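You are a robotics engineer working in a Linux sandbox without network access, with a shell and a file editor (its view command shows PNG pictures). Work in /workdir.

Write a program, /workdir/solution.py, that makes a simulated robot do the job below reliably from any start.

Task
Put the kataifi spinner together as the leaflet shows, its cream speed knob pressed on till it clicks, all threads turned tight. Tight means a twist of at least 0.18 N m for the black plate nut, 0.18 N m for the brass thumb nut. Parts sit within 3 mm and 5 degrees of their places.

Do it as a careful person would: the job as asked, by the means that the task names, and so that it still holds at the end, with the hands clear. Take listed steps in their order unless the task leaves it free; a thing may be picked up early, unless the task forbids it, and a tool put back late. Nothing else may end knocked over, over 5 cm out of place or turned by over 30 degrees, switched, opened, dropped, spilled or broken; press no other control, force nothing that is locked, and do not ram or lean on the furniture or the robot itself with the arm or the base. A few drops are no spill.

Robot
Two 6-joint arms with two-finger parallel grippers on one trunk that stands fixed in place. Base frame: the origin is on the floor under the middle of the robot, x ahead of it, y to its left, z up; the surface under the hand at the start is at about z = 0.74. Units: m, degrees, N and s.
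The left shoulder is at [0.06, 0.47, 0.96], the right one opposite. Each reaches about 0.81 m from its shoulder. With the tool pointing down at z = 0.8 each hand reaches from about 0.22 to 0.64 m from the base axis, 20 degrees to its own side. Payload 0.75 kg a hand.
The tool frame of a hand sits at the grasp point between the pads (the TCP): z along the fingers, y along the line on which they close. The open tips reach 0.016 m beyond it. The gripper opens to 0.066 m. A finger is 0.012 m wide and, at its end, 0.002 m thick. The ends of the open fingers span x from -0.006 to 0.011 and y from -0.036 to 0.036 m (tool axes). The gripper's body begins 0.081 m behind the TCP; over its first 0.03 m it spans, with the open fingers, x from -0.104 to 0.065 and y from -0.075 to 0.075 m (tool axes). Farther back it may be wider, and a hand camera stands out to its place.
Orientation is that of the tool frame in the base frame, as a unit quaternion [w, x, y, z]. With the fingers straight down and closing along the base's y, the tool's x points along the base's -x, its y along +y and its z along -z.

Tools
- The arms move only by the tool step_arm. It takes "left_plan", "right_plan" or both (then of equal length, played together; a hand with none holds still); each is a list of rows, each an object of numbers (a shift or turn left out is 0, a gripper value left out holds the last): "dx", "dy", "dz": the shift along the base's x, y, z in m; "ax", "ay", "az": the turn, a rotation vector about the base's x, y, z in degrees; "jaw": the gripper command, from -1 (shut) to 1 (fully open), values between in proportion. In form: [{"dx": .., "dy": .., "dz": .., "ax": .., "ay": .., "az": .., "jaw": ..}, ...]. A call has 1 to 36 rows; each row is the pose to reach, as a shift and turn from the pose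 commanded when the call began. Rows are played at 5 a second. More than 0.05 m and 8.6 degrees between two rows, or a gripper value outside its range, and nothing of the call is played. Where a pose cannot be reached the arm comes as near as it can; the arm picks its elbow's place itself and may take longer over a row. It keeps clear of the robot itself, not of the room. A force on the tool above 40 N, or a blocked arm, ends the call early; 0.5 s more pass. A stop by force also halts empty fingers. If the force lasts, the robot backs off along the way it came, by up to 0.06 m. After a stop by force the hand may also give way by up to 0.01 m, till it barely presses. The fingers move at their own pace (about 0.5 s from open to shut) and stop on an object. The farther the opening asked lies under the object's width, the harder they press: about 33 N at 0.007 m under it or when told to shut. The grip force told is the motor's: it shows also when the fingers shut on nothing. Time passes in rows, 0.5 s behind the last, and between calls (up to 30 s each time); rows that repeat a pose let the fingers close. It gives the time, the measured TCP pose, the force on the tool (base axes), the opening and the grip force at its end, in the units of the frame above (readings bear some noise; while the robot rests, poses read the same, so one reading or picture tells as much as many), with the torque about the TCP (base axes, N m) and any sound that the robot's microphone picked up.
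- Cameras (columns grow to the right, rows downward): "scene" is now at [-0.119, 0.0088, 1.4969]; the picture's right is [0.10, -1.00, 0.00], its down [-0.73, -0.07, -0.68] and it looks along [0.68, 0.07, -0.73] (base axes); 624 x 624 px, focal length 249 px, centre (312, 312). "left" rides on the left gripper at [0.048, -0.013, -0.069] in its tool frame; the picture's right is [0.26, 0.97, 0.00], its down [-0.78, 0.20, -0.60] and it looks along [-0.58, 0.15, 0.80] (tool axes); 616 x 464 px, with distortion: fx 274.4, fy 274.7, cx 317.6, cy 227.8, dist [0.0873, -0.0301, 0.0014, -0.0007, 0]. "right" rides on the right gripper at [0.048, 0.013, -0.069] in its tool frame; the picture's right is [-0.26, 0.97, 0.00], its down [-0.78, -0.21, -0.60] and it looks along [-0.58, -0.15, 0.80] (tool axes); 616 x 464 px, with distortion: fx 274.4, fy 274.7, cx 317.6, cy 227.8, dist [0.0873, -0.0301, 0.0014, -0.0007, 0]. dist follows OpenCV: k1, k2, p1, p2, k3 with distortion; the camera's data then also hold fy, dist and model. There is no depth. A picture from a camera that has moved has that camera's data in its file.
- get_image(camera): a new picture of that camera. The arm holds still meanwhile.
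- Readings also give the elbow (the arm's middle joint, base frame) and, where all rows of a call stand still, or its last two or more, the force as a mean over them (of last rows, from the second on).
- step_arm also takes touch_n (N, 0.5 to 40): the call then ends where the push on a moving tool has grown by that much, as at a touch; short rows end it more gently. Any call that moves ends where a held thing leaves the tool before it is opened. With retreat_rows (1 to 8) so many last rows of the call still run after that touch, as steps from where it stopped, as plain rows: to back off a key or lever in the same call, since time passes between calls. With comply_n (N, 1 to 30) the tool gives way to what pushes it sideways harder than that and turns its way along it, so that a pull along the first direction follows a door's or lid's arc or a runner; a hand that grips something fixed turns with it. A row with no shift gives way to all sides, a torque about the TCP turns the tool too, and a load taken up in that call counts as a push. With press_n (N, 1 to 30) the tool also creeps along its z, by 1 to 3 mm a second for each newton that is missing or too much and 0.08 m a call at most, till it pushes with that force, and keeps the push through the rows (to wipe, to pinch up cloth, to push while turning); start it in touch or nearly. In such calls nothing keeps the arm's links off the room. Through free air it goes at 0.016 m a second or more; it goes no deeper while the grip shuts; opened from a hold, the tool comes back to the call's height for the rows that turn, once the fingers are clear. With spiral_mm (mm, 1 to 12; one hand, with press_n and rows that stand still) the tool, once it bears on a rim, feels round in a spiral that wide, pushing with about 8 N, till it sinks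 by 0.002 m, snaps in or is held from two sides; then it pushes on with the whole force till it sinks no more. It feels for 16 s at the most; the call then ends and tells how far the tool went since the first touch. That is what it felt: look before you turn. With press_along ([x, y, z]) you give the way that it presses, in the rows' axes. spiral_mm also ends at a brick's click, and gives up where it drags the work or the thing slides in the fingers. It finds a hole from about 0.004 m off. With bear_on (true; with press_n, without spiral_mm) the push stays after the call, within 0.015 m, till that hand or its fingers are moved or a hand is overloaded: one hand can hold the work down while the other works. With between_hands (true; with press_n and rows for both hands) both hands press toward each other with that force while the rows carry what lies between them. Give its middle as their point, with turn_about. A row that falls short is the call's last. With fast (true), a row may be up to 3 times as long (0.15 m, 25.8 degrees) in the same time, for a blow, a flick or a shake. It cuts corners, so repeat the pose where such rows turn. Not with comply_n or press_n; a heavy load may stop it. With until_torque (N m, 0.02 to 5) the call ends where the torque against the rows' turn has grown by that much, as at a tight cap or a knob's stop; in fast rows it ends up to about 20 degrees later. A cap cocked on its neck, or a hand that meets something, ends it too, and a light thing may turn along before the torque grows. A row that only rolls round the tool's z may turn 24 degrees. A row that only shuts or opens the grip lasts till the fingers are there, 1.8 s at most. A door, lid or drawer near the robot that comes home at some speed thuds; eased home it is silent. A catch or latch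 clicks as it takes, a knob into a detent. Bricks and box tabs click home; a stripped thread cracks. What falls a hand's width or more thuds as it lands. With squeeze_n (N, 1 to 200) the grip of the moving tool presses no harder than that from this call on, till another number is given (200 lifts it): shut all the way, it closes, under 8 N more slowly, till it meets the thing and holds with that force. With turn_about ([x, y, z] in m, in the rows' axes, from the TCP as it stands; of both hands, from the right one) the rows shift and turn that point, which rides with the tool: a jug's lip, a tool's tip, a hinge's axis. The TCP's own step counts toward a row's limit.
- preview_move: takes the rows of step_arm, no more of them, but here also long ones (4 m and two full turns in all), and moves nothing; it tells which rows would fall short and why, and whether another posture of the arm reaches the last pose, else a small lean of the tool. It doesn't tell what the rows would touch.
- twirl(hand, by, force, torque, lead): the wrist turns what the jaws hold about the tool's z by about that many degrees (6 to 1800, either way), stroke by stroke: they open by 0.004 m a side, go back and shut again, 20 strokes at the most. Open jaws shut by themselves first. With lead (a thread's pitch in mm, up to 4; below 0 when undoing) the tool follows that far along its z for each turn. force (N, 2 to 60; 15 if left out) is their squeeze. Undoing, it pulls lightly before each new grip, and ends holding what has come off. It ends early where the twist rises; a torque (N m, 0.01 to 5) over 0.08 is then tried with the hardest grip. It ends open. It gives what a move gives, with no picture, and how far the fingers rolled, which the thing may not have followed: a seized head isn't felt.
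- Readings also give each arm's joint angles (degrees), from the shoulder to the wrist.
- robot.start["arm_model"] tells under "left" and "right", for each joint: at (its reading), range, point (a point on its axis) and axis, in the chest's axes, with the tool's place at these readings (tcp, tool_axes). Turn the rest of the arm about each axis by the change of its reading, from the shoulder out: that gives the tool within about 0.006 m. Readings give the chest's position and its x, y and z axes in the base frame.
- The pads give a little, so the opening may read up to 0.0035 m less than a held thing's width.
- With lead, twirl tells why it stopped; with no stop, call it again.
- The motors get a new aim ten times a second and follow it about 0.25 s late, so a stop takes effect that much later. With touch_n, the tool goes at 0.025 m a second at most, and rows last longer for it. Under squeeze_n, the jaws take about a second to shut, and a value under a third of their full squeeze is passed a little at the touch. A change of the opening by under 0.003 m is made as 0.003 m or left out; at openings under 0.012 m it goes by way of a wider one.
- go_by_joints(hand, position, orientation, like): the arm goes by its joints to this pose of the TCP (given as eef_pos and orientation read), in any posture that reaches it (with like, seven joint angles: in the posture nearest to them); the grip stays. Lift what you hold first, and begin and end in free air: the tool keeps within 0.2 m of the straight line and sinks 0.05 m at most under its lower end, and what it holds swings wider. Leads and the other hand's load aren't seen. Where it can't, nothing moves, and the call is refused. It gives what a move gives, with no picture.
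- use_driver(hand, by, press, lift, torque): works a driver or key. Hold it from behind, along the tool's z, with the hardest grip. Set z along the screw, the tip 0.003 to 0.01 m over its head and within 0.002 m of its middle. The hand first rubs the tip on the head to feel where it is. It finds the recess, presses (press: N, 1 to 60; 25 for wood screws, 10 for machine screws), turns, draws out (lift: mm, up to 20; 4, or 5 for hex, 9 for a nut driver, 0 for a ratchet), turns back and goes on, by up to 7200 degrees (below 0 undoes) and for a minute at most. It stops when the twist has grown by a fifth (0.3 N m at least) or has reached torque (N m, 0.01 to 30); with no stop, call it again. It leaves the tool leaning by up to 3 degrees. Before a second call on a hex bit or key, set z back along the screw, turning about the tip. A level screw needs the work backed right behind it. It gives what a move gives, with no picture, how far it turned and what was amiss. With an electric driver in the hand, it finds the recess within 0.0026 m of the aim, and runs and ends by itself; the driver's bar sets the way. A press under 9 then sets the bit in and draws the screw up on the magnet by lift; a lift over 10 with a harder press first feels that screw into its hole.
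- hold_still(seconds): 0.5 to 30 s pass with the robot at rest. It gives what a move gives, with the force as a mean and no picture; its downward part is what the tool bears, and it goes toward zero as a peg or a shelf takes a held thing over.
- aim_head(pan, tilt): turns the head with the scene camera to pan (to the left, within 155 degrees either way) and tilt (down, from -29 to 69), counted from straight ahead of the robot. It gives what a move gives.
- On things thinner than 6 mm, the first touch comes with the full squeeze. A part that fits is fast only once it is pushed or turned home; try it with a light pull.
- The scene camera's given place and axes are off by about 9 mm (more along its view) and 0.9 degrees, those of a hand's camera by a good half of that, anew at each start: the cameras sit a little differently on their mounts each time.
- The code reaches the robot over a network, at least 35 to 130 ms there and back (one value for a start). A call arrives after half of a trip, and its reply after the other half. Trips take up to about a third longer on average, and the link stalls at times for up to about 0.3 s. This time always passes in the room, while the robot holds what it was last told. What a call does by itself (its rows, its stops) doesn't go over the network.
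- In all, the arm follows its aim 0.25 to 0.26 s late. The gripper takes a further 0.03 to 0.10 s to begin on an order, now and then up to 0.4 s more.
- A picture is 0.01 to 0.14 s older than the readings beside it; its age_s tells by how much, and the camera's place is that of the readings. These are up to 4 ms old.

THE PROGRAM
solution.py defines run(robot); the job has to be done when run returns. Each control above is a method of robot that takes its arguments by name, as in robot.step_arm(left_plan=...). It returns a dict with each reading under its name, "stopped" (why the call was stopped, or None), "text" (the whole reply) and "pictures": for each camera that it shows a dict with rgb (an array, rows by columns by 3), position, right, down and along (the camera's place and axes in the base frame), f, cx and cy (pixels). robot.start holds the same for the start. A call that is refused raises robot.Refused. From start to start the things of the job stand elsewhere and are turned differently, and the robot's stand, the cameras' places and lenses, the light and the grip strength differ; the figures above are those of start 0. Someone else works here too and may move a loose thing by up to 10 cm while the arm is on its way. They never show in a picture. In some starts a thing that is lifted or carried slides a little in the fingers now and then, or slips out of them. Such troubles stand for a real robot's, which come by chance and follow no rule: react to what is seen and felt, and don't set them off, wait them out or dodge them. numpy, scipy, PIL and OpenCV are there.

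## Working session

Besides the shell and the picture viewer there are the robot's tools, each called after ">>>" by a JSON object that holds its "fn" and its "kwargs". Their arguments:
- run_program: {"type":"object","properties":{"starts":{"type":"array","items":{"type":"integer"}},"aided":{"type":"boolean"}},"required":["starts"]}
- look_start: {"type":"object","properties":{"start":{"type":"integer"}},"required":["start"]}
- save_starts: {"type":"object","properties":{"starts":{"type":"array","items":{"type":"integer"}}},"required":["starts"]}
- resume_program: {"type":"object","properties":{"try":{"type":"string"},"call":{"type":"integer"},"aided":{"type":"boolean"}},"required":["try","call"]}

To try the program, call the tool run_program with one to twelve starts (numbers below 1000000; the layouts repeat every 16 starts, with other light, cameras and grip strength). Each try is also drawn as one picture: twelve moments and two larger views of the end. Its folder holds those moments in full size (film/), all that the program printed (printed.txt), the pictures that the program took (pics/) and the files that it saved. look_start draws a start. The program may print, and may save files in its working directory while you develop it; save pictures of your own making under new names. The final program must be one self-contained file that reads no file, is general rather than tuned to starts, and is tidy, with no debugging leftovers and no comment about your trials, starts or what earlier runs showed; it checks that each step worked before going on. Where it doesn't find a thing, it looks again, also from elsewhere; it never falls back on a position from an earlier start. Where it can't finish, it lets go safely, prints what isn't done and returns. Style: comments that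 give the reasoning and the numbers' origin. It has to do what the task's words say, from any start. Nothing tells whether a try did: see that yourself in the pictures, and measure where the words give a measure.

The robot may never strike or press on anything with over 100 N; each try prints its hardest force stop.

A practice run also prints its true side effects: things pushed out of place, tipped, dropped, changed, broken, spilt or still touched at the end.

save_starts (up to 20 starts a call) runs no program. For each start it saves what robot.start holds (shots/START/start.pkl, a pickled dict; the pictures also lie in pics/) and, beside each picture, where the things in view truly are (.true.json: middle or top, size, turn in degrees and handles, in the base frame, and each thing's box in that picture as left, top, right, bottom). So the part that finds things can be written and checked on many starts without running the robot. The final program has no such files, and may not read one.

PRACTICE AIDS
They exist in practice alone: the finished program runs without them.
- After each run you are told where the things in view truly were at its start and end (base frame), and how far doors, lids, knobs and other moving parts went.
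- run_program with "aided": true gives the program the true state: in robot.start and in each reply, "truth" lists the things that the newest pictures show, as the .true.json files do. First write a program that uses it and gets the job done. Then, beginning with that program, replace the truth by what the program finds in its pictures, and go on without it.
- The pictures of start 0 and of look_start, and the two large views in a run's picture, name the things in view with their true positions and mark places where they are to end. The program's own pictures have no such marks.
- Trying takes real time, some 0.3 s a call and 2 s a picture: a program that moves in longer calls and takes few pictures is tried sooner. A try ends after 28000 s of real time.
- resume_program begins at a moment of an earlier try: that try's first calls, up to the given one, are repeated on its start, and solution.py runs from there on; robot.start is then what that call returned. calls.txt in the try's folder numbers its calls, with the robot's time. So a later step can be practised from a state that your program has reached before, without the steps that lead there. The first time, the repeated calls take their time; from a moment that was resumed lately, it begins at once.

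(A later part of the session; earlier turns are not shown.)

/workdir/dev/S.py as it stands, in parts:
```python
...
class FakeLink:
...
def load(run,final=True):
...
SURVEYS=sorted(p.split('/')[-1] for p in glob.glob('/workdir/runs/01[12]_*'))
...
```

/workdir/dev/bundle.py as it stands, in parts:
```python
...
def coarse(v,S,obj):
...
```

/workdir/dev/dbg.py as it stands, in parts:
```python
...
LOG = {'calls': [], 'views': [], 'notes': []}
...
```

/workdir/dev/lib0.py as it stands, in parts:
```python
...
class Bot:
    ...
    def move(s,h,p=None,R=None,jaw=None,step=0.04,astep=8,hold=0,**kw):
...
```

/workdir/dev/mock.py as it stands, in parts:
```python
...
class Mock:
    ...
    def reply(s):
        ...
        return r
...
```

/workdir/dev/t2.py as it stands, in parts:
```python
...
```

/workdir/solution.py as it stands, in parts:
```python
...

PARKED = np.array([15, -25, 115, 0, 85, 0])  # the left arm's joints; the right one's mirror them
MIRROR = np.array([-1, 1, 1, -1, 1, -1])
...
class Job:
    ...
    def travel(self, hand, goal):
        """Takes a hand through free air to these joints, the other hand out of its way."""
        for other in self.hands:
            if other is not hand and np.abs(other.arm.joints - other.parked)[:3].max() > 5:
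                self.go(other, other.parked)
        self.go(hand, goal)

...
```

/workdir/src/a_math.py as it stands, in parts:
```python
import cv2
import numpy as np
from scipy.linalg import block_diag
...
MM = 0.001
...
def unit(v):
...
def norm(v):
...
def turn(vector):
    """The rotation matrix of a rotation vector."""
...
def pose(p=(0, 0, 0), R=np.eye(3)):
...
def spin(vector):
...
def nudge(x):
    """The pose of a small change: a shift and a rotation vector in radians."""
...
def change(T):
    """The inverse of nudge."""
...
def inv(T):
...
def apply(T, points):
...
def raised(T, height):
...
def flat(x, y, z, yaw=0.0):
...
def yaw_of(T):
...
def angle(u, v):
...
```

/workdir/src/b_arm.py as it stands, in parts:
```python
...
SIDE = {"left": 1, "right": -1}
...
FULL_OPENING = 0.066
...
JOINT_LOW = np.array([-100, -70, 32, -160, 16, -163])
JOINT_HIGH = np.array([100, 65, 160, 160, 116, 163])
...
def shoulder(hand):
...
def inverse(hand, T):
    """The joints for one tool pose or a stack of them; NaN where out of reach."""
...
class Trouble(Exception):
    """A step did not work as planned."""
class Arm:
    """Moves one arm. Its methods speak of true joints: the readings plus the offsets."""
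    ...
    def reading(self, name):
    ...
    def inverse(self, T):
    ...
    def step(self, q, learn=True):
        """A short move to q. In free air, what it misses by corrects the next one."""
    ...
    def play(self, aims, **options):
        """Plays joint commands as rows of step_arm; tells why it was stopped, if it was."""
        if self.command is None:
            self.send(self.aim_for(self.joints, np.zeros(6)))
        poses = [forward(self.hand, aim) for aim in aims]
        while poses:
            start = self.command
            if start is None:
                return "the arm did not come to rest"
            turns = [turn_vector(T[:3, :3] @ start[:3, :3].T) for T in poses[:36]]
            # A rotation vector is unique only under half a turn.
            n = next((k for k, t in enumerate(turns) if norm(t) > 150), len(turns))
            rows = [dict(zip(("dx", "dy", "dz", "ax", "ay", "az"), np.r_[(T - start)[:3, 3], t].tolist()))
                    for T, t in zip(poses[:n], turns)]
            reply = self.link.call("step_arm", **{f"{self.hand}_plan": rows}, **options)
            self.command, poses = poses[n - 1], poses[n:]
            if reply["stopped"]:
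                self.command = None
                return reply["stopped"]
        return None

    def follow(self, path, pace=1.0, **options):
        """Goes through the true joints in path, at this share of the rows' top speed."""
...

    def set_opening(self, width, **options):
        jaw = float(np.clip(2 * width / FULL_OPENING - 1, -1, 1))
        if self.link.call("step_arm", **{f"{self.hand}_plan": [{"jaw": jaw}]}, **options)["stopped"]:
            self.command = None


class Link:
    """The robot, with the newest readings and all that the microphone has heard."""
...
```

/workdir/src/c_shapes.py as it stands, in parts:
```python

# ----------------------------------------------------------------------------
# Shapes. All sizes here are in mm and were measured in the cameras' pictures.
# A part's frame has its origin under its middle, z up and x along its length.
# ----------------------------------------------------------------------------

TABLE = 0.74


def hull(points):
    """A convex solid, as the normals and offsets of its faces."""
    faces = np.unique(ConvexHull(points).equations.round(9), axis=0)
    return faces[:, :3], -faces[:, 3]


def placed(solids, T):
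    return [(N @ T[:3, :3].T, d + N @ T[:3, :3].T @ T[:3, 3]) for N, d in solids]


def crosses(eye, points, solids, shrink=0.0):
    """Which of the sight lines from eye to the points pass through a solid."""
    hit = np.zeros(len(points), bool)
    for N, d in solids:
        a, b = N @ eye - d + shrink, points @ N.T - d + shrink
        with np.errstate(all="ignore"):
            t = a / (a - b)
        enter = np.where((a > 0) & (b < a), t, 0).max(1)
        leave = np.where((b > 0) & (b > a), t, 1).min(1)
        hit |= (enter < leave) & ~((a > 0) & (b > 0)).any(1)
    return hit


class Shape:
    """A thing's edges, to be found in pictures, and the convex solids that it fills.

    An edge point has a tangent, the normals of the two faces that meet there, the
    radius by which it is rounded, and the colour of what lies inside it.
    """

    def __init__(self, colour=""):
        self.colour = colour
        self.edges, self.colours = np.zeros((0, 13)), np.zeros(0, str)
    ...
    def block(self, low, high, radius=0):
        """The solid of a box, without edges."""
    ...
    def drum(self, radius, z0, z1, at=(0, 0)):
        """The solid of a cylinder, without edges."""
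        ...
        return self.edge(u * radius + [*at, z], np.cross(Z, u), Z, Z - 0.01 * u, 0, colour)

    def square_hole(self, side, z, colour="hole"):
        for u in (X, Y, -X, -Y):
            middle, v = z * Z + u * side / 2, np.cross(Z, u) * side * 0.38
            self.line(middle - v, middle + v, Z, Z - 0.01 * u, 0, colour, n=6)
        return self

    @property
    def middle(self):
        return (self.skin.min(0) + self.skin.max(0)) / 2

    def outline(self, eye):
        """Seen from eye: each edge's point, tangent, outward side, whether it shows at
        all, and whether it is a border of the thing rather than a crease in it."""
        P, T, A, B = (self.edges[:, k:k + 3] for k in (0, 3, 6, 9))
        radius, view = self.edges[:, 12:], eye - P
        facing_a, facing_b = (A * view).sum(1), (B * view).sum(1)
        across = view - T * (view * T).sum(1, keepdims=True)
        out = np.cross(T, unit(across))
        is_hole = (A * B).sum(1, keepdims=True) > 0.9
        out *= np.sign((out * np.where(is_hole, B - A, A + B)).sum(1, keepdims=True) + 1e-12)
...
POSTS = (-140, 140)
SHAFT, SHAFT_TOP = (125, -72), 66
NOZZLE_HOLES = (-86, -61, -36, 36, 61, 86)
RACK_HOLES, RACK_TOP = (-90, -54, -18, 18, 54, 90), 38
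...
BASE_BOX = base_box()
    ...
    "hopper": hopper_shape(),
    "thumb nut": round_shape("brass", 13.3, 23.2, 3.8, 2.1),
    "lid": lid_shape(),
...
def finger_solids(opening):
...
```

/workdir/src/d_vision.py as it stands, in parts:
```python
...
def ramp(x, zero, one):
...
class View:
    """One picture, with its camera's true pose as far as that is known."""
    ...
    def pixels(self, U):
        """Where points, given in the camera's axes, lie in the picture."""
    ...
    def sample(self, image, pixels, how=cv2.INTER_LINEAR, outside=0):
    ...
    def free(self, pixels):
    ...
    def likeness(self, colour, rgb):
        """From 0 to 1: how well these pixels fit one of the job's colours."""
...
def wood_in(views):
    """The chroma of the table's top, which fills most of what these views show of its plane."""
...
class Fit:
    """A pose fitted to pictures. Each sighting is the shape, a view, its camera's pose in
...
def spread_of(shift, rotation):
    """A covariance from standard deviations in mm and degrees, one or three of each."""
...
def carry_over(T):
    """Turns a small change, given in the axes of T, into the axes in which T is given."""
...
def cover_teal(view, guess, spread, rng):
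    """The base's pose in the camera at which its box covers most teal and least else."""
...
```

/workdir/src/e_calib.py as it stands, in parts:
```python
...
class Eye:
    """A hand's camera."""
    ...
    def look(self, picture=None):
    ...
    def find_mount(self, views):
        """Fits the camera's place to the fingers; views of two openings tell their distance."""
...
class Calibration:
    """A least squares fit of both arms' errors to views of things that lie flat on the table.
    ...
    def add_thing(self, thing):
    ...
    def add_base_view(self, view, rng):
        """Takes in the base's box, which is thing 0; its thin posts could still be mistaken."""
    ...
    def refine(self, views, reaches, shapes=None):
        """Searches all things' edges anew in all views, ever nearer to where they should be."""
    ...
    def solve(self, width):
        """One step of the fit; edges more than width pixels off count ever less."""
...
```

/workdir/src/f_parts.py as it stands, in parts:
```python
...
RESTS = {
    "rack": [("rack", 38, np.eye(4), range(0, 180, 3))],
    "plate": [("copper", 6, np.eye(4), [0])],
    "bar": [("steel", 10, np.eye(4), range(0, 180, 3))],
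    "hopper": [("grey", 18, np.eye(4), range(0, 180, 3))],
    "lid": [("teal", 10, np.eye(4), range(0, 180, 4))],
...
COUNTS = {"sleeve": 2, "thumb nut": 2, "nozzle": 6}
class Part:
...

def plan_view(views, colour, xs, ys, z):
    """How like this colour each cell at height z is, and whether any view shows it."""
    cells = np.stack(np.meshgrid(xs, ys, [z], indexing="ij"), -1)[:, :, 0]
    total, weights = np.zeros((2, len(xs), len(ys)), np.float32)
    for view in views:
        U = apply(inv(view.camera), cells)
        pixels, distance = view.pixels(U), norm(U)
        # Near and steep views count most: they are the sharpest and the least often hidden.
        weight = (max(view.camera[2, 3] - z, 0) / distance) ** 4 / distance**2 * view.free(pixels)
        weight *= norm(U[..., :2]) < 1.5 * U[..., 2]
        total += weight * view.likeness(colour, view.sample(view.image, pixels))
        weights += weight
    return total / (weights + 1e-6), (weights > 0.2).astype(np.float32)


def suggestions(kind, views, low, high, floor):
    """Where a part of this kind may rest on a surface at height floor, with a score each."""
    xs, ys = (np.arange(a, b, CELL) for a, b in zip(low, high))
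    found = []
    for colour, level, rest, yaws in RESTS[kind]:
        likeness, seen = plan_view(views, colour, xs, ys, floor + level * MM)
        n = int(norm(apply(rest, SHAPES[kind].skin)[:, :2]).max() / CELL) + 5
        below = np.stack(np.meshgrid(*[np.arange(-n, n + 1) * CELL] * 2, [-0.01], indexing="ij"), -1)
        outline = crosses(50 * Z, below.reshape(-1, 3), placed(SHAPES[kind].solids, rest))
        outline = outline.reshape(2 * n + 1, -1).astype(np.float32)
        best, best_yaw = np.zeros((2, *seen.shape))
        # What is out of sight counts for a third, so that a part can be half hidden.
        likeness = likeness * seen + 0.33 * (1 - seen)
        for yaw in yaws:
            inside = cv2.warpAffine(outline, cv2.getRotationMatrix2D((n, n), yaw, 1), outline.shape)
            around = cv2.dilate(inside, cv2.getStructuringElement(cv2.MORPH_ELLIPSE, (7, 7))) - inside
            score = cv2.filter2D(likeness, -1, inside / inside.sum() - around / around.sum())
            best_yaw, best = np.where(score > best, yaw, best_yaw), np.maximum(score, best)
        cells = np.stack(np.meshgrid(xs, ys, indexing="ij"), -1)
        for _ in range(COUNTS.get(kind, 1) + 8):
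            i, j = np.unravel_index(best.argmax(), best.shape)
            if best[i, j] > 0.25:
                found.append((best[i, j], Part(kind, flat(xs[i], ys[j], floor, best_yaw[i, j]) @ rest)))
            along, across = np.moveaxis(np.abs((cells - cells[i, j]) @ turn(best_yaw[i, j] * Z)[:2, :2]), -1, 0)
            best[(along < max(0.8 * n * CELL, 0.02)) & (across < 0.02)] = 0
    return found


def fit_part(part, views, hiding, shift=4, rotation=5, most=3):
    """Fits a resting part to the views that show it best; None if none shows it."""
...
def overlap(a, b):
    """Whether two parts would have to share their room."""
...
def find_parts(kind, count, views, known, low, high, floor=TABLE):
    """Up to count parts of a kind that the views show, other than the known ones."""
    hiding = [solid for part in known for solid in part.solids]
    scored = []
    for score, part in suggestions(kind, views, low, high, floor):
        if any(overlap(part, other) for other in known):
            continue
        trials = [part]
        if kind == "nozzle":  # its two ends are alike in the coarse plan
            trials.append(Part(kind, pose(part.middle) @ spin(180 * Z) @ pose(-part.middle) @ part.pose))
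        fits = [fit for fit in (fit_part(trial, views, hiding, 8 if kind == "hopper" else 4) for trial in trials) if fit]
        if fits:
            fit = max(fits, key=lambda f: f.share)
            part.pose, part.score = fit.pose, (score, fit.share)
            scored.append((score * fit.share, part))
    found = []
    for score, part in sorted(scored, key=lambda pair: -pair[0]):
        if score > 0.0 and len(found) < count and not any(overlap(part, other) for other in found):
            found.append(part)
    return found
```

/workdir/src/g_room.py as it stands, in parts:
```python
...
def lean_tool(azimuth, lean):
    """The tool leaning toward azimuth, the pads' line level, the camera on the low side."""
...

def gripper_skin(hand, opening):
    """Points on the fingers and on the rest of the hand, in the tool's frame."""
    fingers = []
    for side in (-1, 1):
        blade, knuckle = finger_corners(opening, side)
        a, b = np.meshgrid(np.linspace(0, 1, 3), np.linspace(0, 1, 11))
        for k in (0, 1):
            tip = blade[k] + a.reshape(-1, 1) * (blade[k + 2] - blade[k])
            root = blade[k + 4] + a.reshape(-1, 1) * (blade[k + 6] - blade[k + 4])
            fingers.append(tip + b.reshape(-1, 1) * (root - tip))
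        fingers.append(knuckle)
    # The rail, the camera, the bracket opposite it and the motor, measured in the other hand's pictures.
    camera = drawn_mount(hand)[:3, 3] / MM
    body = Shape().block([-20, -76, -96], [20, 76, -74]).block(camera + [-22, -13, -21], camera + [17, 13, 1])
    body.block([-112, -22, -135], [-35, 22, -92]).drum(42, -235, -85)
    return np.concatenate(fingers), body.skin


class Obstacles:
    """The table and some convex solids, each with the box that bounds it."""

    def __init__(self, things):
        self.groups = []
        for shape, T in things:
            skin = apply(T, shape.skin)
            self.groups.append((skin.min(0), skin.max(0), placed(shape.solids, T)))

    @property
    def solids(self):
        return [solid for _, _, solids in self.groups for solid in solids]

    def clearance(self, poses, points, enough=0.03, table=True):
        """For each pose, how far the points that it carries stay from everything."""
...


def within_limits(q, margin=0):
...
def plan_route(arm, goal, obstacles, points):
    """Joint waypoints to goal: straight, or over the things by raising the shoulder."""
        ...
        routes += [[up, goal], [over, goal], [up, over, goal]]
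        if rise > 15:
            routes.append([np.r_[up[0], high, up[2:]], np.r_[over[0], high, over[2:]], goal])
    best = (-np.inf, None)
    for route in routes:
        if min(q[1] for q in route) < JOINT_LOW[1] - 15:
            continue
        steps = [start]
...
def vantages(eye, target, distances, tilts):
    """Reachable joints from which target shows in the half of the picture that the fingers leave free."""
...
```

View /workdir/v/a.png

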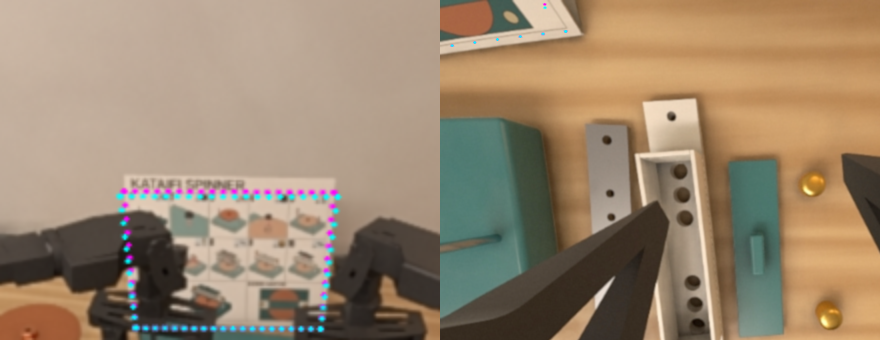

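```bash
cd /workdir
python - <<'E'
s=open('src/b_arm.py').read()
s=s.replace('''            if reply["stopped"]:
                self.command = None
                return reply["stopped"]
''','''            if reply["stopped"] or "out of reach" in reply["text"]:
                self.command = None
                return reply["stopped"] or "a pose was out of reach"
''')
s=s.replace('''    def set_opening(self''','''    def slide(self, T, pace=0.35):
        """Takes the tool along a straight line to T, to within about a millimetre."""
        here = self.tool
        way = change(inv(here) @ T)
        n = int(max(norm(way[:3]) / 0.012, np.degrees(norm(way[3:])) / 6)) + 1
        path = self.inverse(np.array([here @ nudge(way * k / n) for k in range(1, n + 1)]))
        if np.isnan(path).any():
            raise Trouble("a place is out of reach")
        stopped = self.follow(path, pace) if n > 1 else self.step(path[-1])["stopped"]
        if stopped:
            raise Trouble(stopped)

    def settle(self, T, sideways=0.6 * MM, upright=1.5 * MM, tries=5):
        """Steps toward T until the tool is this near to it; each step scatters anew."""
        for _ in range(tries):
            miss = (self.tool - T)[:3, 3]
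            if norm(miss[:2]) < sideways and abs(miss[2]) < upright:
                return
            self.slide(T)

    def set_opening(self''')
open('src/b_arm.py','w').write(s)

s=open('src/g_room.py').read()
s=s.replace("np.linspace(0, 1, 3), np.linspace(0, 1, 11))","np.linspace(0, 1, 4), np.linspace(0, 1, 12) ** 1.3)")
s=s.replace('''class Obstacles:''','''def robot_shape():
    """The robot's deck and the arms' feet, with 10 mm to spare, as the robot wants."""
    s = Shape()
    s.skin = np.array([[x, y, z] for x in (-0.3, 0.186) for y in (-0.8, 0.8) for z in (0.6, 0.845)])
    s.solids.append(hull(s.skin))
    for hand in SIDE:
        s.drum(105, 830, 1020, shoulder(hand)[:2] / MM)
    return s


def leaflet_shape():
    """All the room behind the base's middle in which the leaflet may lean."""
    s = Shape()
    s.skin = np.array([[x, y, z] for x, z in ((157, 60), (245, 310), (400, 310), (400, 60)) for y in (-300, 300)]) * MM
    s.solids.append(hull(s.skin))
    return s


ROBOT, LEAFLET = robot_shape(), leaflet_shape()


class Obstacles:''')
s=s.replace('''        if rise > 15:
            routes.append([np.r_[up[0], high, up[2:]], np.r_[over[0], high, over[2:]], goal])
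''','''        if rise > 15:
            routes.append([np.r_[up[0], high, up[2:]], np.r_[over[0], high, over[2:]], goal])
        if rise > 5:  # drawn in toward the robot, for a long part to turn clear of the leaflet
            tuck = np.array([0, -12, 16, 0, 0, 0])
            routes.append([up, up + tuck, over + tuck, over, goal])
''')
s+='''

# ----------------------------------------------------------------------------
# Choosing a grip. The middle of the table is beyond a hand that points straight
# down, so the hand leans, and must be able to lean alike at both ends of a move.
# ----------------------------------------------------------------------------

# For each kind, in mm: its width between the pads, and the height at which their middle
# takes it, so that the tips stay 2 mm or more above whatever it stands on. Then the turn
# (degrees) after which it is the same again; for round parts, the step in which turns are tried.
HOLDS = {
    "hub": (44, 10.5, 90),
    "plate": (30.6, 16.5, 90),
    "plate nut": (29.6, 11, 10),
    "sleeve": (22, 46, 10),
    "bar": (40, 10.5, 180),
    "nozzle": (14, 41, 10),
    "hopper": (52, 45, 180),
    "thumb nut": (26.6, 13.5, 10),
    "lid": (14, 20.5, 180),
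    "knob": (31.4, 12.5, 10),
}
LEANS = range(-65, 71, 5)


def grips(kind):
    """The tool's possible poses in a part's frame, and what each costs."""
    _, height, period = HOLDS[kind]
    # The pads' middle lies 2.8 mm beside the TCP; the part is taken 7 mm from their tips.
    pads = pose([-0.0028, 0, -0.0115 if kind == "nozzle" else -0.009])
    poses, costs = [], []
    for lean in LEANS:
        for azimuth in range(0, 90, 10) if period == 90 else [0]:
            poses.append(pose(height * MM * Z, lean_tool(azimuth, lean)) @ pads)
            costs.append(((lean - 10) / 30) ** 2)
    return np.array(poses), np.array(costs)


def strain(q):
    """What a posture costs: near a straight elbow or wrist, small moves come out coarse."""
    cost = 3 * ramp(q[..., 2], 55, 30) ** 2 + 2 * ramp(q[..., 4], 35, 15) ** 2
    cost += 2 * ramp(np.minimum(q - JOINT_LOW, JOINT_HIGH - q)[..., [0, 1, 3, 5]].min(-1), 25, 0) ** 2
    return np.where(within_limits(q), cost, np.inf)


class Berth:
    """A place of a part: its poses that are all alike there, and the moves that the hand
    makes there, which are a rise by so much and, for a nut, a turn."""

    def __init__(self, kind, T, rise, stroke=0):
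        self.kind, self.pose, self.rise = kind, T, rise
        period = HOLDS[kind][2] if T[2, 2] > 0.7 else 180
        self.poses = np.array([T @ spin(a * Z) for a in range(0, 360, period)])
        self.moves = [pose(h * Z) for h in np.linspace(0, rise, 2 + int(rise / 0.02))]
        self.moves += [T @ spin(-a * Z) @ inv(T) for a in range(20, stroke + 1, 20)]
        self.moves = np.array(self.moves)


class Reach:
    """What it costs a hand to be at some berths with each grip. Reach is reckoned at
    once; clearance, which takes longer, only for those that look best."""

    def __init__(self, hand, berths, poses, obstacles, plays):
        self.hand, self.obstacles, self.plays = hand, obstacles, plays
        self.berths = [berth for berth in berths for _ in berth.poses]
        self.places = np.concatenate([berth.poses for berth in berths])
        self.tools = self.places[:, None] @ poses
        self.cost = np.concatenate([strain(hand.arm.inverse(
            berth.moves[:, None, None] @ berth.poses[:, None] @ poses)).max(0) for berth in berths])
        self.cost[self.tools[..., 2, 2] > -0.3] = np.inf
        self.opening = np.zeros(self.cost.shape)

    def check(self, i, k):
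        """Adds the cost of tight room, and finds how far the jaws can open there."""
        berth, best = self.berths[i], (np.inf, FULL_OPENING)
        tools = berth.moves @ self.tools[i, k]
        for extra, play in enumerate(self.plays):
            opening = min((HOLDS[berth.kind][0] + play) * MM, FULL_OPENING)
            fingers, body = gripper_skin(self.hand.name, opening)
            room = self.obstacles.clearance(tools, body, 0.015).min()
            if room < 4 * MM:
                break
            gap = self.obstacles.clearance(tools, fingers, 0.005, table=False).min()
            if gap > 1 * MM:
                best = min(best, (3 * ramp(room, 0.015, 0.004) ** 2 + 2 * ramp(gap, 0.005, 0.001) + extra, opening))
        self.cost[i, k] += best[0]
        self.opening[i, k] = best[1]


def cheapest(reaches, costs, limit=np.inf):
    """The least total cost of one grip at all the reaches, the grip, and the place at each."""
    while True:
        total = costs + sum(reach.cost.min(0) for reach in reaches)
        k = total.argmin()
        if not total[k] < limit:
            return np.inf, None, None
        places = [reach.cost[:, k].argmin() for reach in reaches]
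        unchecked = [(reach, i) for reach, i in zip(reaches, places) if not reach.opening[i, k]]
        if not unchecked:
            return total[k], k, places
        unchecked[0][0].check(unchecked[0][1], k)
'''
s=s.replace("def gripper_skin(","@functools.lru_cache(64)\ndef gripper_skin(")
open('src/g_room.py','w').write(s)
s=open('src/a_math.py').read()
s=s.replace("import cv2\n","import functools\n\nimport cv2\n",1); open('src/a_math.py','w').write(s)

s=open('src/f_parts.py').read()
s=s.replace('''def plan_view(''','''def sharpness(view, points, camera=None):
    """How well a view, or one like it from this camera, shows the points from above."""
    camera = view.camera if camera is None else camera
    U = apply(inv(camera), points)
    steepness = np.maximum(camera[2, 3] - points[..., 2], 0) / norm(U)
    return steepness**4 / norm(U) ** 2 * view.free(view.pixels(U)) * (norm(U[..., :2]) < 1.5 * U[..., 2])


def plan_view(''')
old=s[s.index("        U = apply(inv(view.camera), cells)"):s.index("        weights += weight")]
s=s.replace(old,'''        weight, pixels = sharpness(view, cells), view.pixels(apply(inv(view.camera), cells))
        total += weight * view.likeness(colour, view.sample(view.image, pixels))
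''')
s=s.replace('''def suggestions(''','''def colour_at(views, colour, point, half):
    """How like this colour a level square around point is."""
    xs, ys = (c + np.linspace(-half, half, 7) for c in point[:2])
    return plan_view(views, colour, xs, ys, point[2])[0].mean()


def square_turn(part, view):
    """The turn of a part's square hole: the direction that most of the edges there share."""
    u = np.stack(np.meshgrid(*[np.linspace(-9, 9, 61) * MM] * 2, [0]), -1)[:, :, 0]
    patch = view.sample(view.image, view.pixels(apply(inv(view.camera), u + part.top))).sum(-1)
    slope = np.gradient(patch, axis=1) + 1j * np.gradient(patch, axis=0)
    return np.degrees(np.angle((slope**4 / (np.abs(slope) ** 2 + 1e-6))[norm(u) < 9 * MM].sum())) / 4


def suggestions(''')
s=s.replace('''    @property
    def solids(self):''','''    @property
    def top(self):
        return apply(self.pose, self.shape.skin[:, 2].max() * Z)

    @property
    def solids(self):''')
s=s.replace("if score > 0.0 and","if score > (0.22 if kind == \"hopper\" else 0.3) and")
open('src/f_parts.py','w').write(s)
E
cat > src/h_job.py <<'E'


# ----------------------------------------------------------------------------
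# The hands at the bench: getting about, and keeping track of what lies where.
# ----------------------------------------------------------------------------

PARKED = np.array([15, -25, 115, 0, 85, 0])  # the left arm's joints; the right one's mirror them
MIRROR = np.array([-1, 1, 1, -1, 1, -1])
EFFORT = np.array([1.5, 1.5, 1, 0.6, 0.7, 0.6])  # weighs the joints by how long their moves take
SHARP = 4  # the sharpness at which a nozzle is found surely: as from 0.5 m straight above


class Hand:
    def __init__(self, link, name):
        self.name, self.arm = name, Arm(link, name)
        self.eye = Eye(self.arm)
        self.parked = PARKED * (MIRROR if name == "right" else 1)
        self.held = self.in_hand = None

    def skin(self):
        points = np.concatenate(gripper_skin(self.name, round(self.arm.opening, 3)))
        return np.r_[points, apply(self.in_hand, self.held.shape.skin)] if self.held else points


class Bench:
    def __init__(self, robot):
        self.link = Link(robot)
        self.hands = [Hand(self.link, name) for name in SIDE]
        self.rng = np.random.default_rng(0)
        self.base = None
        self.parts = []  # all that is known and not in a hand, the base and the rack too
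        self.surveyed = False

    def obstacles(self, without=None):
        place = pose(self.base.pose[:3, 3])
        things = [(ROBOT, np.eye(4)), (LEAFLET, place)]
        if not self.surveyed:
            things.append((Shape().block([-300, -800, 0], [300, 800, 160]), place))
        return Obstacles(things + [(part.shape, part.pose) for part in self.parts if part is not without])

    def hiding(self, part):
        return [solid for other in self.parts if other is not part for solid in other.solids]

    def loose(self, kind):
        return [part for part in self.parts if part.kind == kind and not part.fitted]

    def travel(self, hand, goal):
        """Takes a hand through free air to these joints, the other hand out of its way."""
        for other in self.hands:
            if other is not hand and np.abs(other.arm.joints - other.parked)[:3].max() > 5:
                self.go(other, other.parked)
        self.go(hand, goal)

    def go(self, hand, goal):
        route = plan_route(hand.arm, goal, self.obstacles(), hand.skin())
        stopped = hand.arm.follow(route, 0.6 if hand.held else 1) or hand.arm.step(goal, learn=False)["stopped"]
        if stopped:
            raise Trouble(stopped)

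    def look_from(self, hand, q, tools, costs):
        """A picture from the cheapest of these vantages that is clear; None if none is."""
        obstacles, points = self.obstacles(), hand.skin()
        for k in np.argsort(costs)[:200]:
            if obstacles.clearance(tools[k], points)[0] > 0.02:
                self.travel(hand, q[k])
                return hand.eye.look()
        return None

    def calibrate(self):
        """Finds the base, and by it the cameras' and the arms' errors; returns the views."""
        pictures = self.link.robot.start["pictures"]
        scene = View(pictures["scene"])
        # The base stands crosswise, somewhere between the two arms.
        guess = inv(scene.camera) @ flat(0.5, 0, TABLE, -90)
        seen = scene.camera @ cover_teal(scene, guess, spread_of([100, 50, 1], [0.1, 0.1, 8]), self.rng)
        self.base = Part("base", flat(*seen[:2, 3], TABLE, yaw_of(seen)))
        self.parts = [self.base]
        first = [hand.eye.look(pictures[hand.name]) for hand in self.hands]
        for hand, view in zip(self.hands, first):
            hand.arm.set_opening(0.04)
            if not hand.eye.find_mount([view, hand.eye.look()]):
                raise Trouble(f"the {hand.name} camera does not show its fingers")
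            hand.arm.set_opening(FULL_OPENING)
        self.calibration = Calibration([hand.eye for hand in self.hands])
        self.calibration.add_thing(self.base)
        views = []
        for hand in self.hands:
            taken, found = [], 0
            while found < 6 and len(taken) < 10:
                q, tools = vantages(hand.eye, self.base.pose[:3, 3] + 0.05 * Z, (0.26, 0.33), (0, 15, 30, 45))
                costs = 0.35 * norm((q - (hand.arm.joints if taken else hand.parked)) * EFFORT)
                if taken:  # postures unlike the earlier ones tell the joints' errors apart
                    costs -= np.min([norm((q - t) * [2, 1.5, 1, 0.6, 1, 0.5]) for t in taken], 0)
                views.append(self.look_from(hand, q, tools, costs))
                taken.append(hand.arm.joints)
                found += self.calibration.add_base_view(views[-1], self.rng)
            if found < 3:
                raise Trouble("the base is not to be found")
            hand.eye.wood = wood_in(views[-len(taken):])
        self.calibration.refine(views, (8, 4), [BASE_BOX])
        self.calibration.refine(views, (3, 2))
        return views

    def scan(self, views, low, high, sharp=SHARP):
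        """Adds pictures to views until they show this part of the table sharply."""
        cells = np.stack(np.meshgrid(*(np.arange(a, b, 0.02) for a, b in zip(low, high)), [TABLE + 0.01]), -1)
        cells, solids = cells.reshape(-1, 3), self.hiding(None)
        cells = cells[~crosses(cells.mean(0) + 50 * Z, cells + 0.02 * Z, solids)]

        def missed(view, cells):
            return cells[(sharpness(view, cells) < sharp) | crosses(view.camera[:3, 3], cells, solids)]

        for view in views:
            cells = missed(view, cells)
        for hand in sorted(self.hands, key=lambda h: norm(h.arm.tool[:2, 3] - (low + high) / 2)):
            hand.arm.set_opening(FULL_OPENING)
            pattern = hand.eye.look()
            for _ in range(7):
                near = cells[SIDE[hand.name] * cells[:, 1] > -0.06]
                if len(near) < 4:
                    break
                height = min(0.32, 0.7 / np.sqrt(sharp))
                targets = near[self.rng.permutation(len(near))[:8]]
                q, tools = map(np.concatenate, zip(*(vantages(hand.eye, t, [height], (0, 20)) for t in targets)))
                gains = np.array([(sharpness(pattern, near, tool @ hand.eye.mount) > 1.1 * sharp).sum() for tool in tools])
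                if gains.max(initial=0) < 4:
                    break
                view = self.look_from(hand, q, tools, 0.001 * norm((q - hand.arm.joints) * EFFORT) - gains / gains.max())
                if view is None:
                    break
                views.append(view)
                cells = missed(view, cells)

    def table(self):
        """The corners of the table's part that the arms reach."""
        middle = self.base.pose[:2, 3]
        return middle - [0.28, 0.58], middle + [0.2, 0.58]

    def find(self, views, low, high):
        """Adds to the known parts those that are missing and show in these views."""
        for kind in RESTS:
            if kind == "thumb nut":
                self.find_racked(views)
            missing = COUNTS.get(kind, 1) - sum(part.kind == kind for part in self.parts)
            if missing:
                self.parts += find_parts(kind, missing, views, self.parts, low - 0.06, high + 0.06)

    def find_racked(self, views):
        for rack in self.loose("rack"):
            for x in RACK_HOLES:
                part = Part("nozzle", rack.pose @ pose(np.array([x, 0, RACK_TOP - NOZZLE_NECK]) * MM))
                if colour_at(views, "brass", part.top - 3 * MM * Z, 6 * MM) > 0.4:
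                    if not any(overlap(part, other) for other in self.loose("nozzle")):
                        self.parts.append(part)

    def survey(self):
        views = self.calibrate()
        self.scan(views, *self.table())
        self.find(views, *self.table())
        # The larger parts pin the calibration down at the sides of the table, too.
        for part in self.parts:
            if part.kind in ("rack", "plate", "bar", "hopper", "lid", "hub", "sleeve"):
                part.pose = flat(*part.pose[:2, 3], TABLE, yaw_of(part.pose))
                self.calibration.add_thing(part)
        self.calibration.refine(views, (6, 4, 3, 2, 2))
        # The base is the same both ways round but for the knob's shaft, in its steel washer.
        teal = [colour_at(views, "teal", apply(self.base.pose, np.array([k * SHAFT[0], k * SHAFT[1], 53]) * MM), 6 * MM)
                for k in (1, -1)]
        if teal[0] > teal[1]:
            self.base.pose = self.base.pose @ spin(180 * Z)
        self.surveyed = True
E
sed -i 's/^RACK_HOLES, RACK_TOP = .*/&\nNOZZLE_NECK = 34.2/' src/c_shapes.py
cat > src/i_job.py <<'E'


# ----------------------------------------------------------------------------
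# The job
# ----------------------------------------------------------------------------

PICK_PLAYS = (16, 8)  # mm by which the jaws are wider than a part: as a rule, and in tight room
PLACE_PLAYS = (8, 5)


class Job(Bench):
    def seat(self, x, y, z):
        return self.base.pose @ pose(np.array([x, y, z]) * MM)

    def resting(self, part):
        """The berth from which a loose part is taken."""
        height = np.ptp(apply(part.pose, part.shape.skin)[:, 2])
        racked = part.kind == "nozzle" and part.pose[2, 2] > 0.7
        return Berth(part.kind, part.pose, 0.045 if racked else min(height, 0.03) + 0.018)

    def plan(self, hand, part, source, targets, limit=np.inf):
        """The cost of taking part from source to one of the targets, the grip's place and opening."""
        poses, costs = grips(part.kind)
        around = self.obstacles(without=part)
        with_part = self.obstacles(without=part)
        with_part.groups += Obstacles([(part.shape, source.pose)]).groups
        pick = Reach(hand, [source], poses, with_part, PICK_PLAYS)
        cost, k, places = cheapest([pick, Reach(hand, targets, poses, around, PLACE_PLAYS)], costs, limit)
        return (cost, None, None) if k is None else (cost, pick.tools[places[0], k], pick.opening[places[0], k])

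    def inspect(self, hand, part):
        """Looks at a part from close above, and notes where exactly it lies."""
        size = np.ptp(part.shape.skin, axis=0).max()
        q, tools = vantages(hand.eye, part.middle, [0.14 + 0.35 * size, 0.18 + 0.35 * size], (0, 12, 24, 36))
        offset = (tools @ hand.eye.mount)[:, :3, 3] - part.middle
        costs = 300 * norm(offset) + 80 * norm(unit(offset)[:, :2]) + 0.15 * norm((q - hand.arm.joints) * EFFORT)
        view = self.look_from(hand, q, tools, costs + 5 * strain(q))
        if view is None:
            raise Trouble(f"cannot get a look at the {part.kind}")
        self.confirm(part, view, 5)
        if HOLDS[part.kind][2] == 90:
            part.pose = part.pose @ spin((square_turn(part, view) - yaw_of(part.pose)) * Z)
            self.confirm(part, view, 1)

    def confirm(self, part, view, shift):
        fit = fit_part(part, [view], self.hiding(part), shift, 3)
        print("confirm", part.kind, fit and (round(fit.share, 2), fit.count, (change(inv(part.pose) @ fit.pose) * [1000, 1000, 1000, 57, 57, 57]).round(1)))
        if fit is None or fit.share < 0.35:
            self.parts.remove(part)
            raise Trouble(f"the {part.kind} is not where it was")
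        part.pose = fit.pose

    def pick(self, hand, part, targets):
        arm = hand.arm
        arm.set_opening(FULL_OPENING)
        self.inspect(hand, part)
        source = self.resting(part)
        cost, tool, opening = self.plan(hand, part, source, targets)
        if tool is None:
            raise Trouble(f"no grip for the {part.kind}")
        grip = inv(part.pose) @ tool
        print("pick", part.kind, hand.name, round(cost, 1), "lean", round(angle(tool[:3, 2], -Z)), "cam low" if tool[2, 0] < 0 else "cam high", arm.inverse(tool).round())
        self.travel(hand, arm.inverse(raised(tool, source.rise)))
        self.confirm(part, hand.eye.look(), 3)
        arm.set_opening(opening)
        tool = part.pose @ grip
        arm.slide(raised(tool, 5 * MM))
        arm.settle(tool, 1 * MM, 1 * MM)
        arm.set_opening(0)
        width = HOLDS[part.kind][0] * MM
        print("   closed", arm.opening, arm.reading("grip_force"), (change(inv(tool) @ arm.tool) * [1000, 1000, 1000, 57, 57, 57]).round(1))
        if not -4.5 * MM < arm.opening - width < 2.5 * MM:
            arm.set_opening(opening)
            arm.slide(raised(tool, source.rise))
            raise Trouble(f"the {part.kind} did not come between the fingers")
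        self.parts.remove(part)
        hand.held, hand.in_hand = part, inv(arm.tool) @ part.pose
        hand.in_hand[1, 3] -= apply(hand.in_hand, HOLDS[part.kind][1] * MM * Z)[1]  # the jaws centre it
        self.see_in_hand(hand)
        arm.slide(raised(arm.tool, source.rise), 0.25)
        self.see_in_hand(hand)

    def see_in_hand(self, hand):
        view = hand.eye.look()
        part, held = hand.held, hand.in_hand
        carry = carry_over(inv(held) @ pose([0.0028, 0, 0.009]))
        spread = carry @ spread_of([2, 0.3, 2], [0.5, 2, 0.5]) @ carry.T
        fit = Fit(held, spread, [(part.shape, view, hand.eye.mount, finger_solids(view.opening))], (12, 8, 5, 3, 2))
        print("   in hand", view.index, round(fit.share, 2), fit.count, (np.linalg.solve(carry, change(inv(held) @ fit.pose)) * [1000, 1000, 1000, 57, 57, 57]).round(1))
        LOG["notes"].append((view.index, part.kind, held, fit.pose))
        return view

    def carry(self, hand, targets):
        """Takes what the hand holds to above the best of the targets; returns the pose to put it in."""
        reach = Reach(hand, targets, inv(hand.in_hand)[None], self.obstacles(), PLACE_PLAYS)
        cost, k, places = cheapest([reach], np.zeros(1))
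        if k is None:
            raise Trouble(f"cannot take the {hand.held.kind} to its place")
        i = places[0]
        self.travel(hand, hand.arm.inverse(raised(reach.tools[i, 0], reach.berths[i].rise)))
        return reach.berths[i], reach.places[i], reach.opening[i, 0]


def run(robot):
    Job(robot).survey()
E
cat > dev/t3.py <<'E'
from S import *
def offline(r):
    L=load(r); job=Job.__new__(Job); job.link=FakeLink(L['calls'][-2][2]); job.hands=[Hand(job.link,n) for n in SIDE]; job.surveyed=True; job.rng=np.random.default_rng(0)
    job.parts=[Part(k,T) for k,T,s in pickle.load(open(f'/workdir/runs/{r}/parts.pkl','rb'))]; job.base=job.parts[0]
    if r in('011_start5','012_start31'): job.base.pose=job.base.pose@spin(180*Z)
    return job
if __name__=='__main__':
  for r in SURVEYS[int(sys.argv[1])::2]:
    job=offline(r); out=[]; t0=time.time(); S=job.seat
    steps=[('hub',[(0,0,50)],58,0),('plate',[(0,0,64)],44,0),('plate nut',[(0,0,86)],22,60)]+[('sleeve',[(x,0,50) for x in POSTS],110,0)]*2+[('bar',[(0,0,112)],49,0)]+[('nozzle',[(x,0,122-34.2) for x in NOZZLE_HOLES],44,0)]*6+[('hopper',[(0,0,122)],39,0)]+[('thumb nut',[(x,0,136) for x in POSTS],25,60)]*2+[('lid',[(0,0,172)],18,0),('knob',[(*SHAFT,53)],24,0)]
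    for kind,seats,rise,stroke in steps:
        B=[Berth(kind,S(*s),rise*MM,stroke) for s in seats if not any(p.fitted and norm(p.pose[:3,3]-S(*s)[:3,3])<.002 for p in job.parts)]
        best=(np.inf,)
        for part in job.loose(kind):
            for h in job.hands:
                for b in B:
                    c,tool,o=job.plan(h,part,job.resting(part),[b],best[0])
                    if c<best[0]: best=(c,h,part,b,tool)
        if best[0]<np.inf:
            c,h,part,b,tool=best; G=inv(part.pose)@tool; out.append(f'{kind[:2]}{h.name[0].upper()}{angle(G[:3,2],-Z)*(1 if G[2,0]<0 else -1):.0f}:{c:.0f}')
        else: part,b=job.loose(kind)[0],B[0]; out.append(kind[:2]+'XX')
        part.pose=b.pose; part.fitted=True
    print(r[9:],*out,f'{time.time()-t0:.0f}s',flush=True)
E
cd dev; export OMP_NUM_THREADS=1 OPENBLAS_NUM_THREADS=1; (python t3.py 0 > /tmp/o0 2>&1 &  python t3.py 1 > /tmp/o1 2>&1; wait); cat /tmp/o0 /tmp/o1
```

```text
0 huL20:2 plL20:2 plL20:1 slL10:0 slL45:3 baXX noXX noXX noXX noXX noXX noXX hoXX thR25:0 thXX liXX knR25:0 9s
5 huL30:2 plL25:2 plL30:3 slL10:0 slL55:7 baXX noXX noXX noXX noXX noXX noXX hoR-25:2 thR10:0 thXX liR-25:4 knXX 6s
18 huL15:1 plL10:1 plL15:1 slL10:0 slL35:1 baXX noXX noXX noXX noXX noXX noXX hoXX thR25:0 thXX liXX knR25:0 7s
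20 huL25:2 plL25:2 plL30:2 slL15:0 slL50:5 baR45:4 noXX noXX noXX noXX noXX noXX hoR-45:8 thR20:0 thXX liXX knR15:0 7s
23 huR35:4 plL50:8 plXX slL30:1 slXX baXX noXX noXX noXX noXX noXX noXX hoR15:0 thR10:0 thXX liR15:2 knR15:0 4s
25 huL25:2 plL20:2 plL20:1 slL10:0 slL45:3 baXX noXX noXX noXX noXX noXX noXX hoXX thR30:1 thXX liXX knR25:0 9s
28 huXX plXX plXX slL35:1 slXX baR-15:2 noXX noXX noXX noXX noXX noXX hoR20:1 thR10:0 thXX liR20:3 knR15:0 15s
31 huL35:3 plL35:3 plL40:3 slL15:0 slXX baXX noXX noXX noXX noXX noXX noXX hoR-50:10 thR20:0 thXX liR50:7 knXX 5s
10 huL25:3 plL30:2 plL35:2 slL10:0 slXX baR40:3 noXX noXX noXX noXX noXX noXX hoXX thR15:0 thXX liR50:4 knR15:0 12s
17 huL15:1 plL20:2 plL15:1 slL10:0 slL40:2 baXX noXX noXX noXX noXX noXX noXX hoXX thR25:1 thXX liXX knR25:0 13s
19 huR25:2 plXX plR35:4 slL30:1 slXX baR-15:3 noXX noXX noXX noXX noXX noXX hoR25:1 thR10:0 thXX liR25:2 knR15:0 4s
22 huXX plXX plXX slL35:1 slR35:2 baR15:3 noXX noXX noXX noXX noXX noXX hoR15:0 thR10:0 thXX liR15:1 knR15:0 5s
24 huL15:2 plL20:2 plL20:1 slL10:0 slL45:3 baXX noXX noXX noXX noXX noXX noXX hoXX thR25:0 thXX liXX knR25:0 13s
27 huR25:2 plXX plXX slL30:1 slXX baR-15:2 noXX noXX noXX noXX noXX noXX hoR20:1 thR10:0 thXX liR-20:3 knR15:0 6s
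29 huL30:3 plL30:2 plL35:3 slL10:0 slXX baR-10:3 noXX noXX noXX noXX noXX noXX hoR20:1 thR15:0 thXX liR20:2 knR15:0 5s
```

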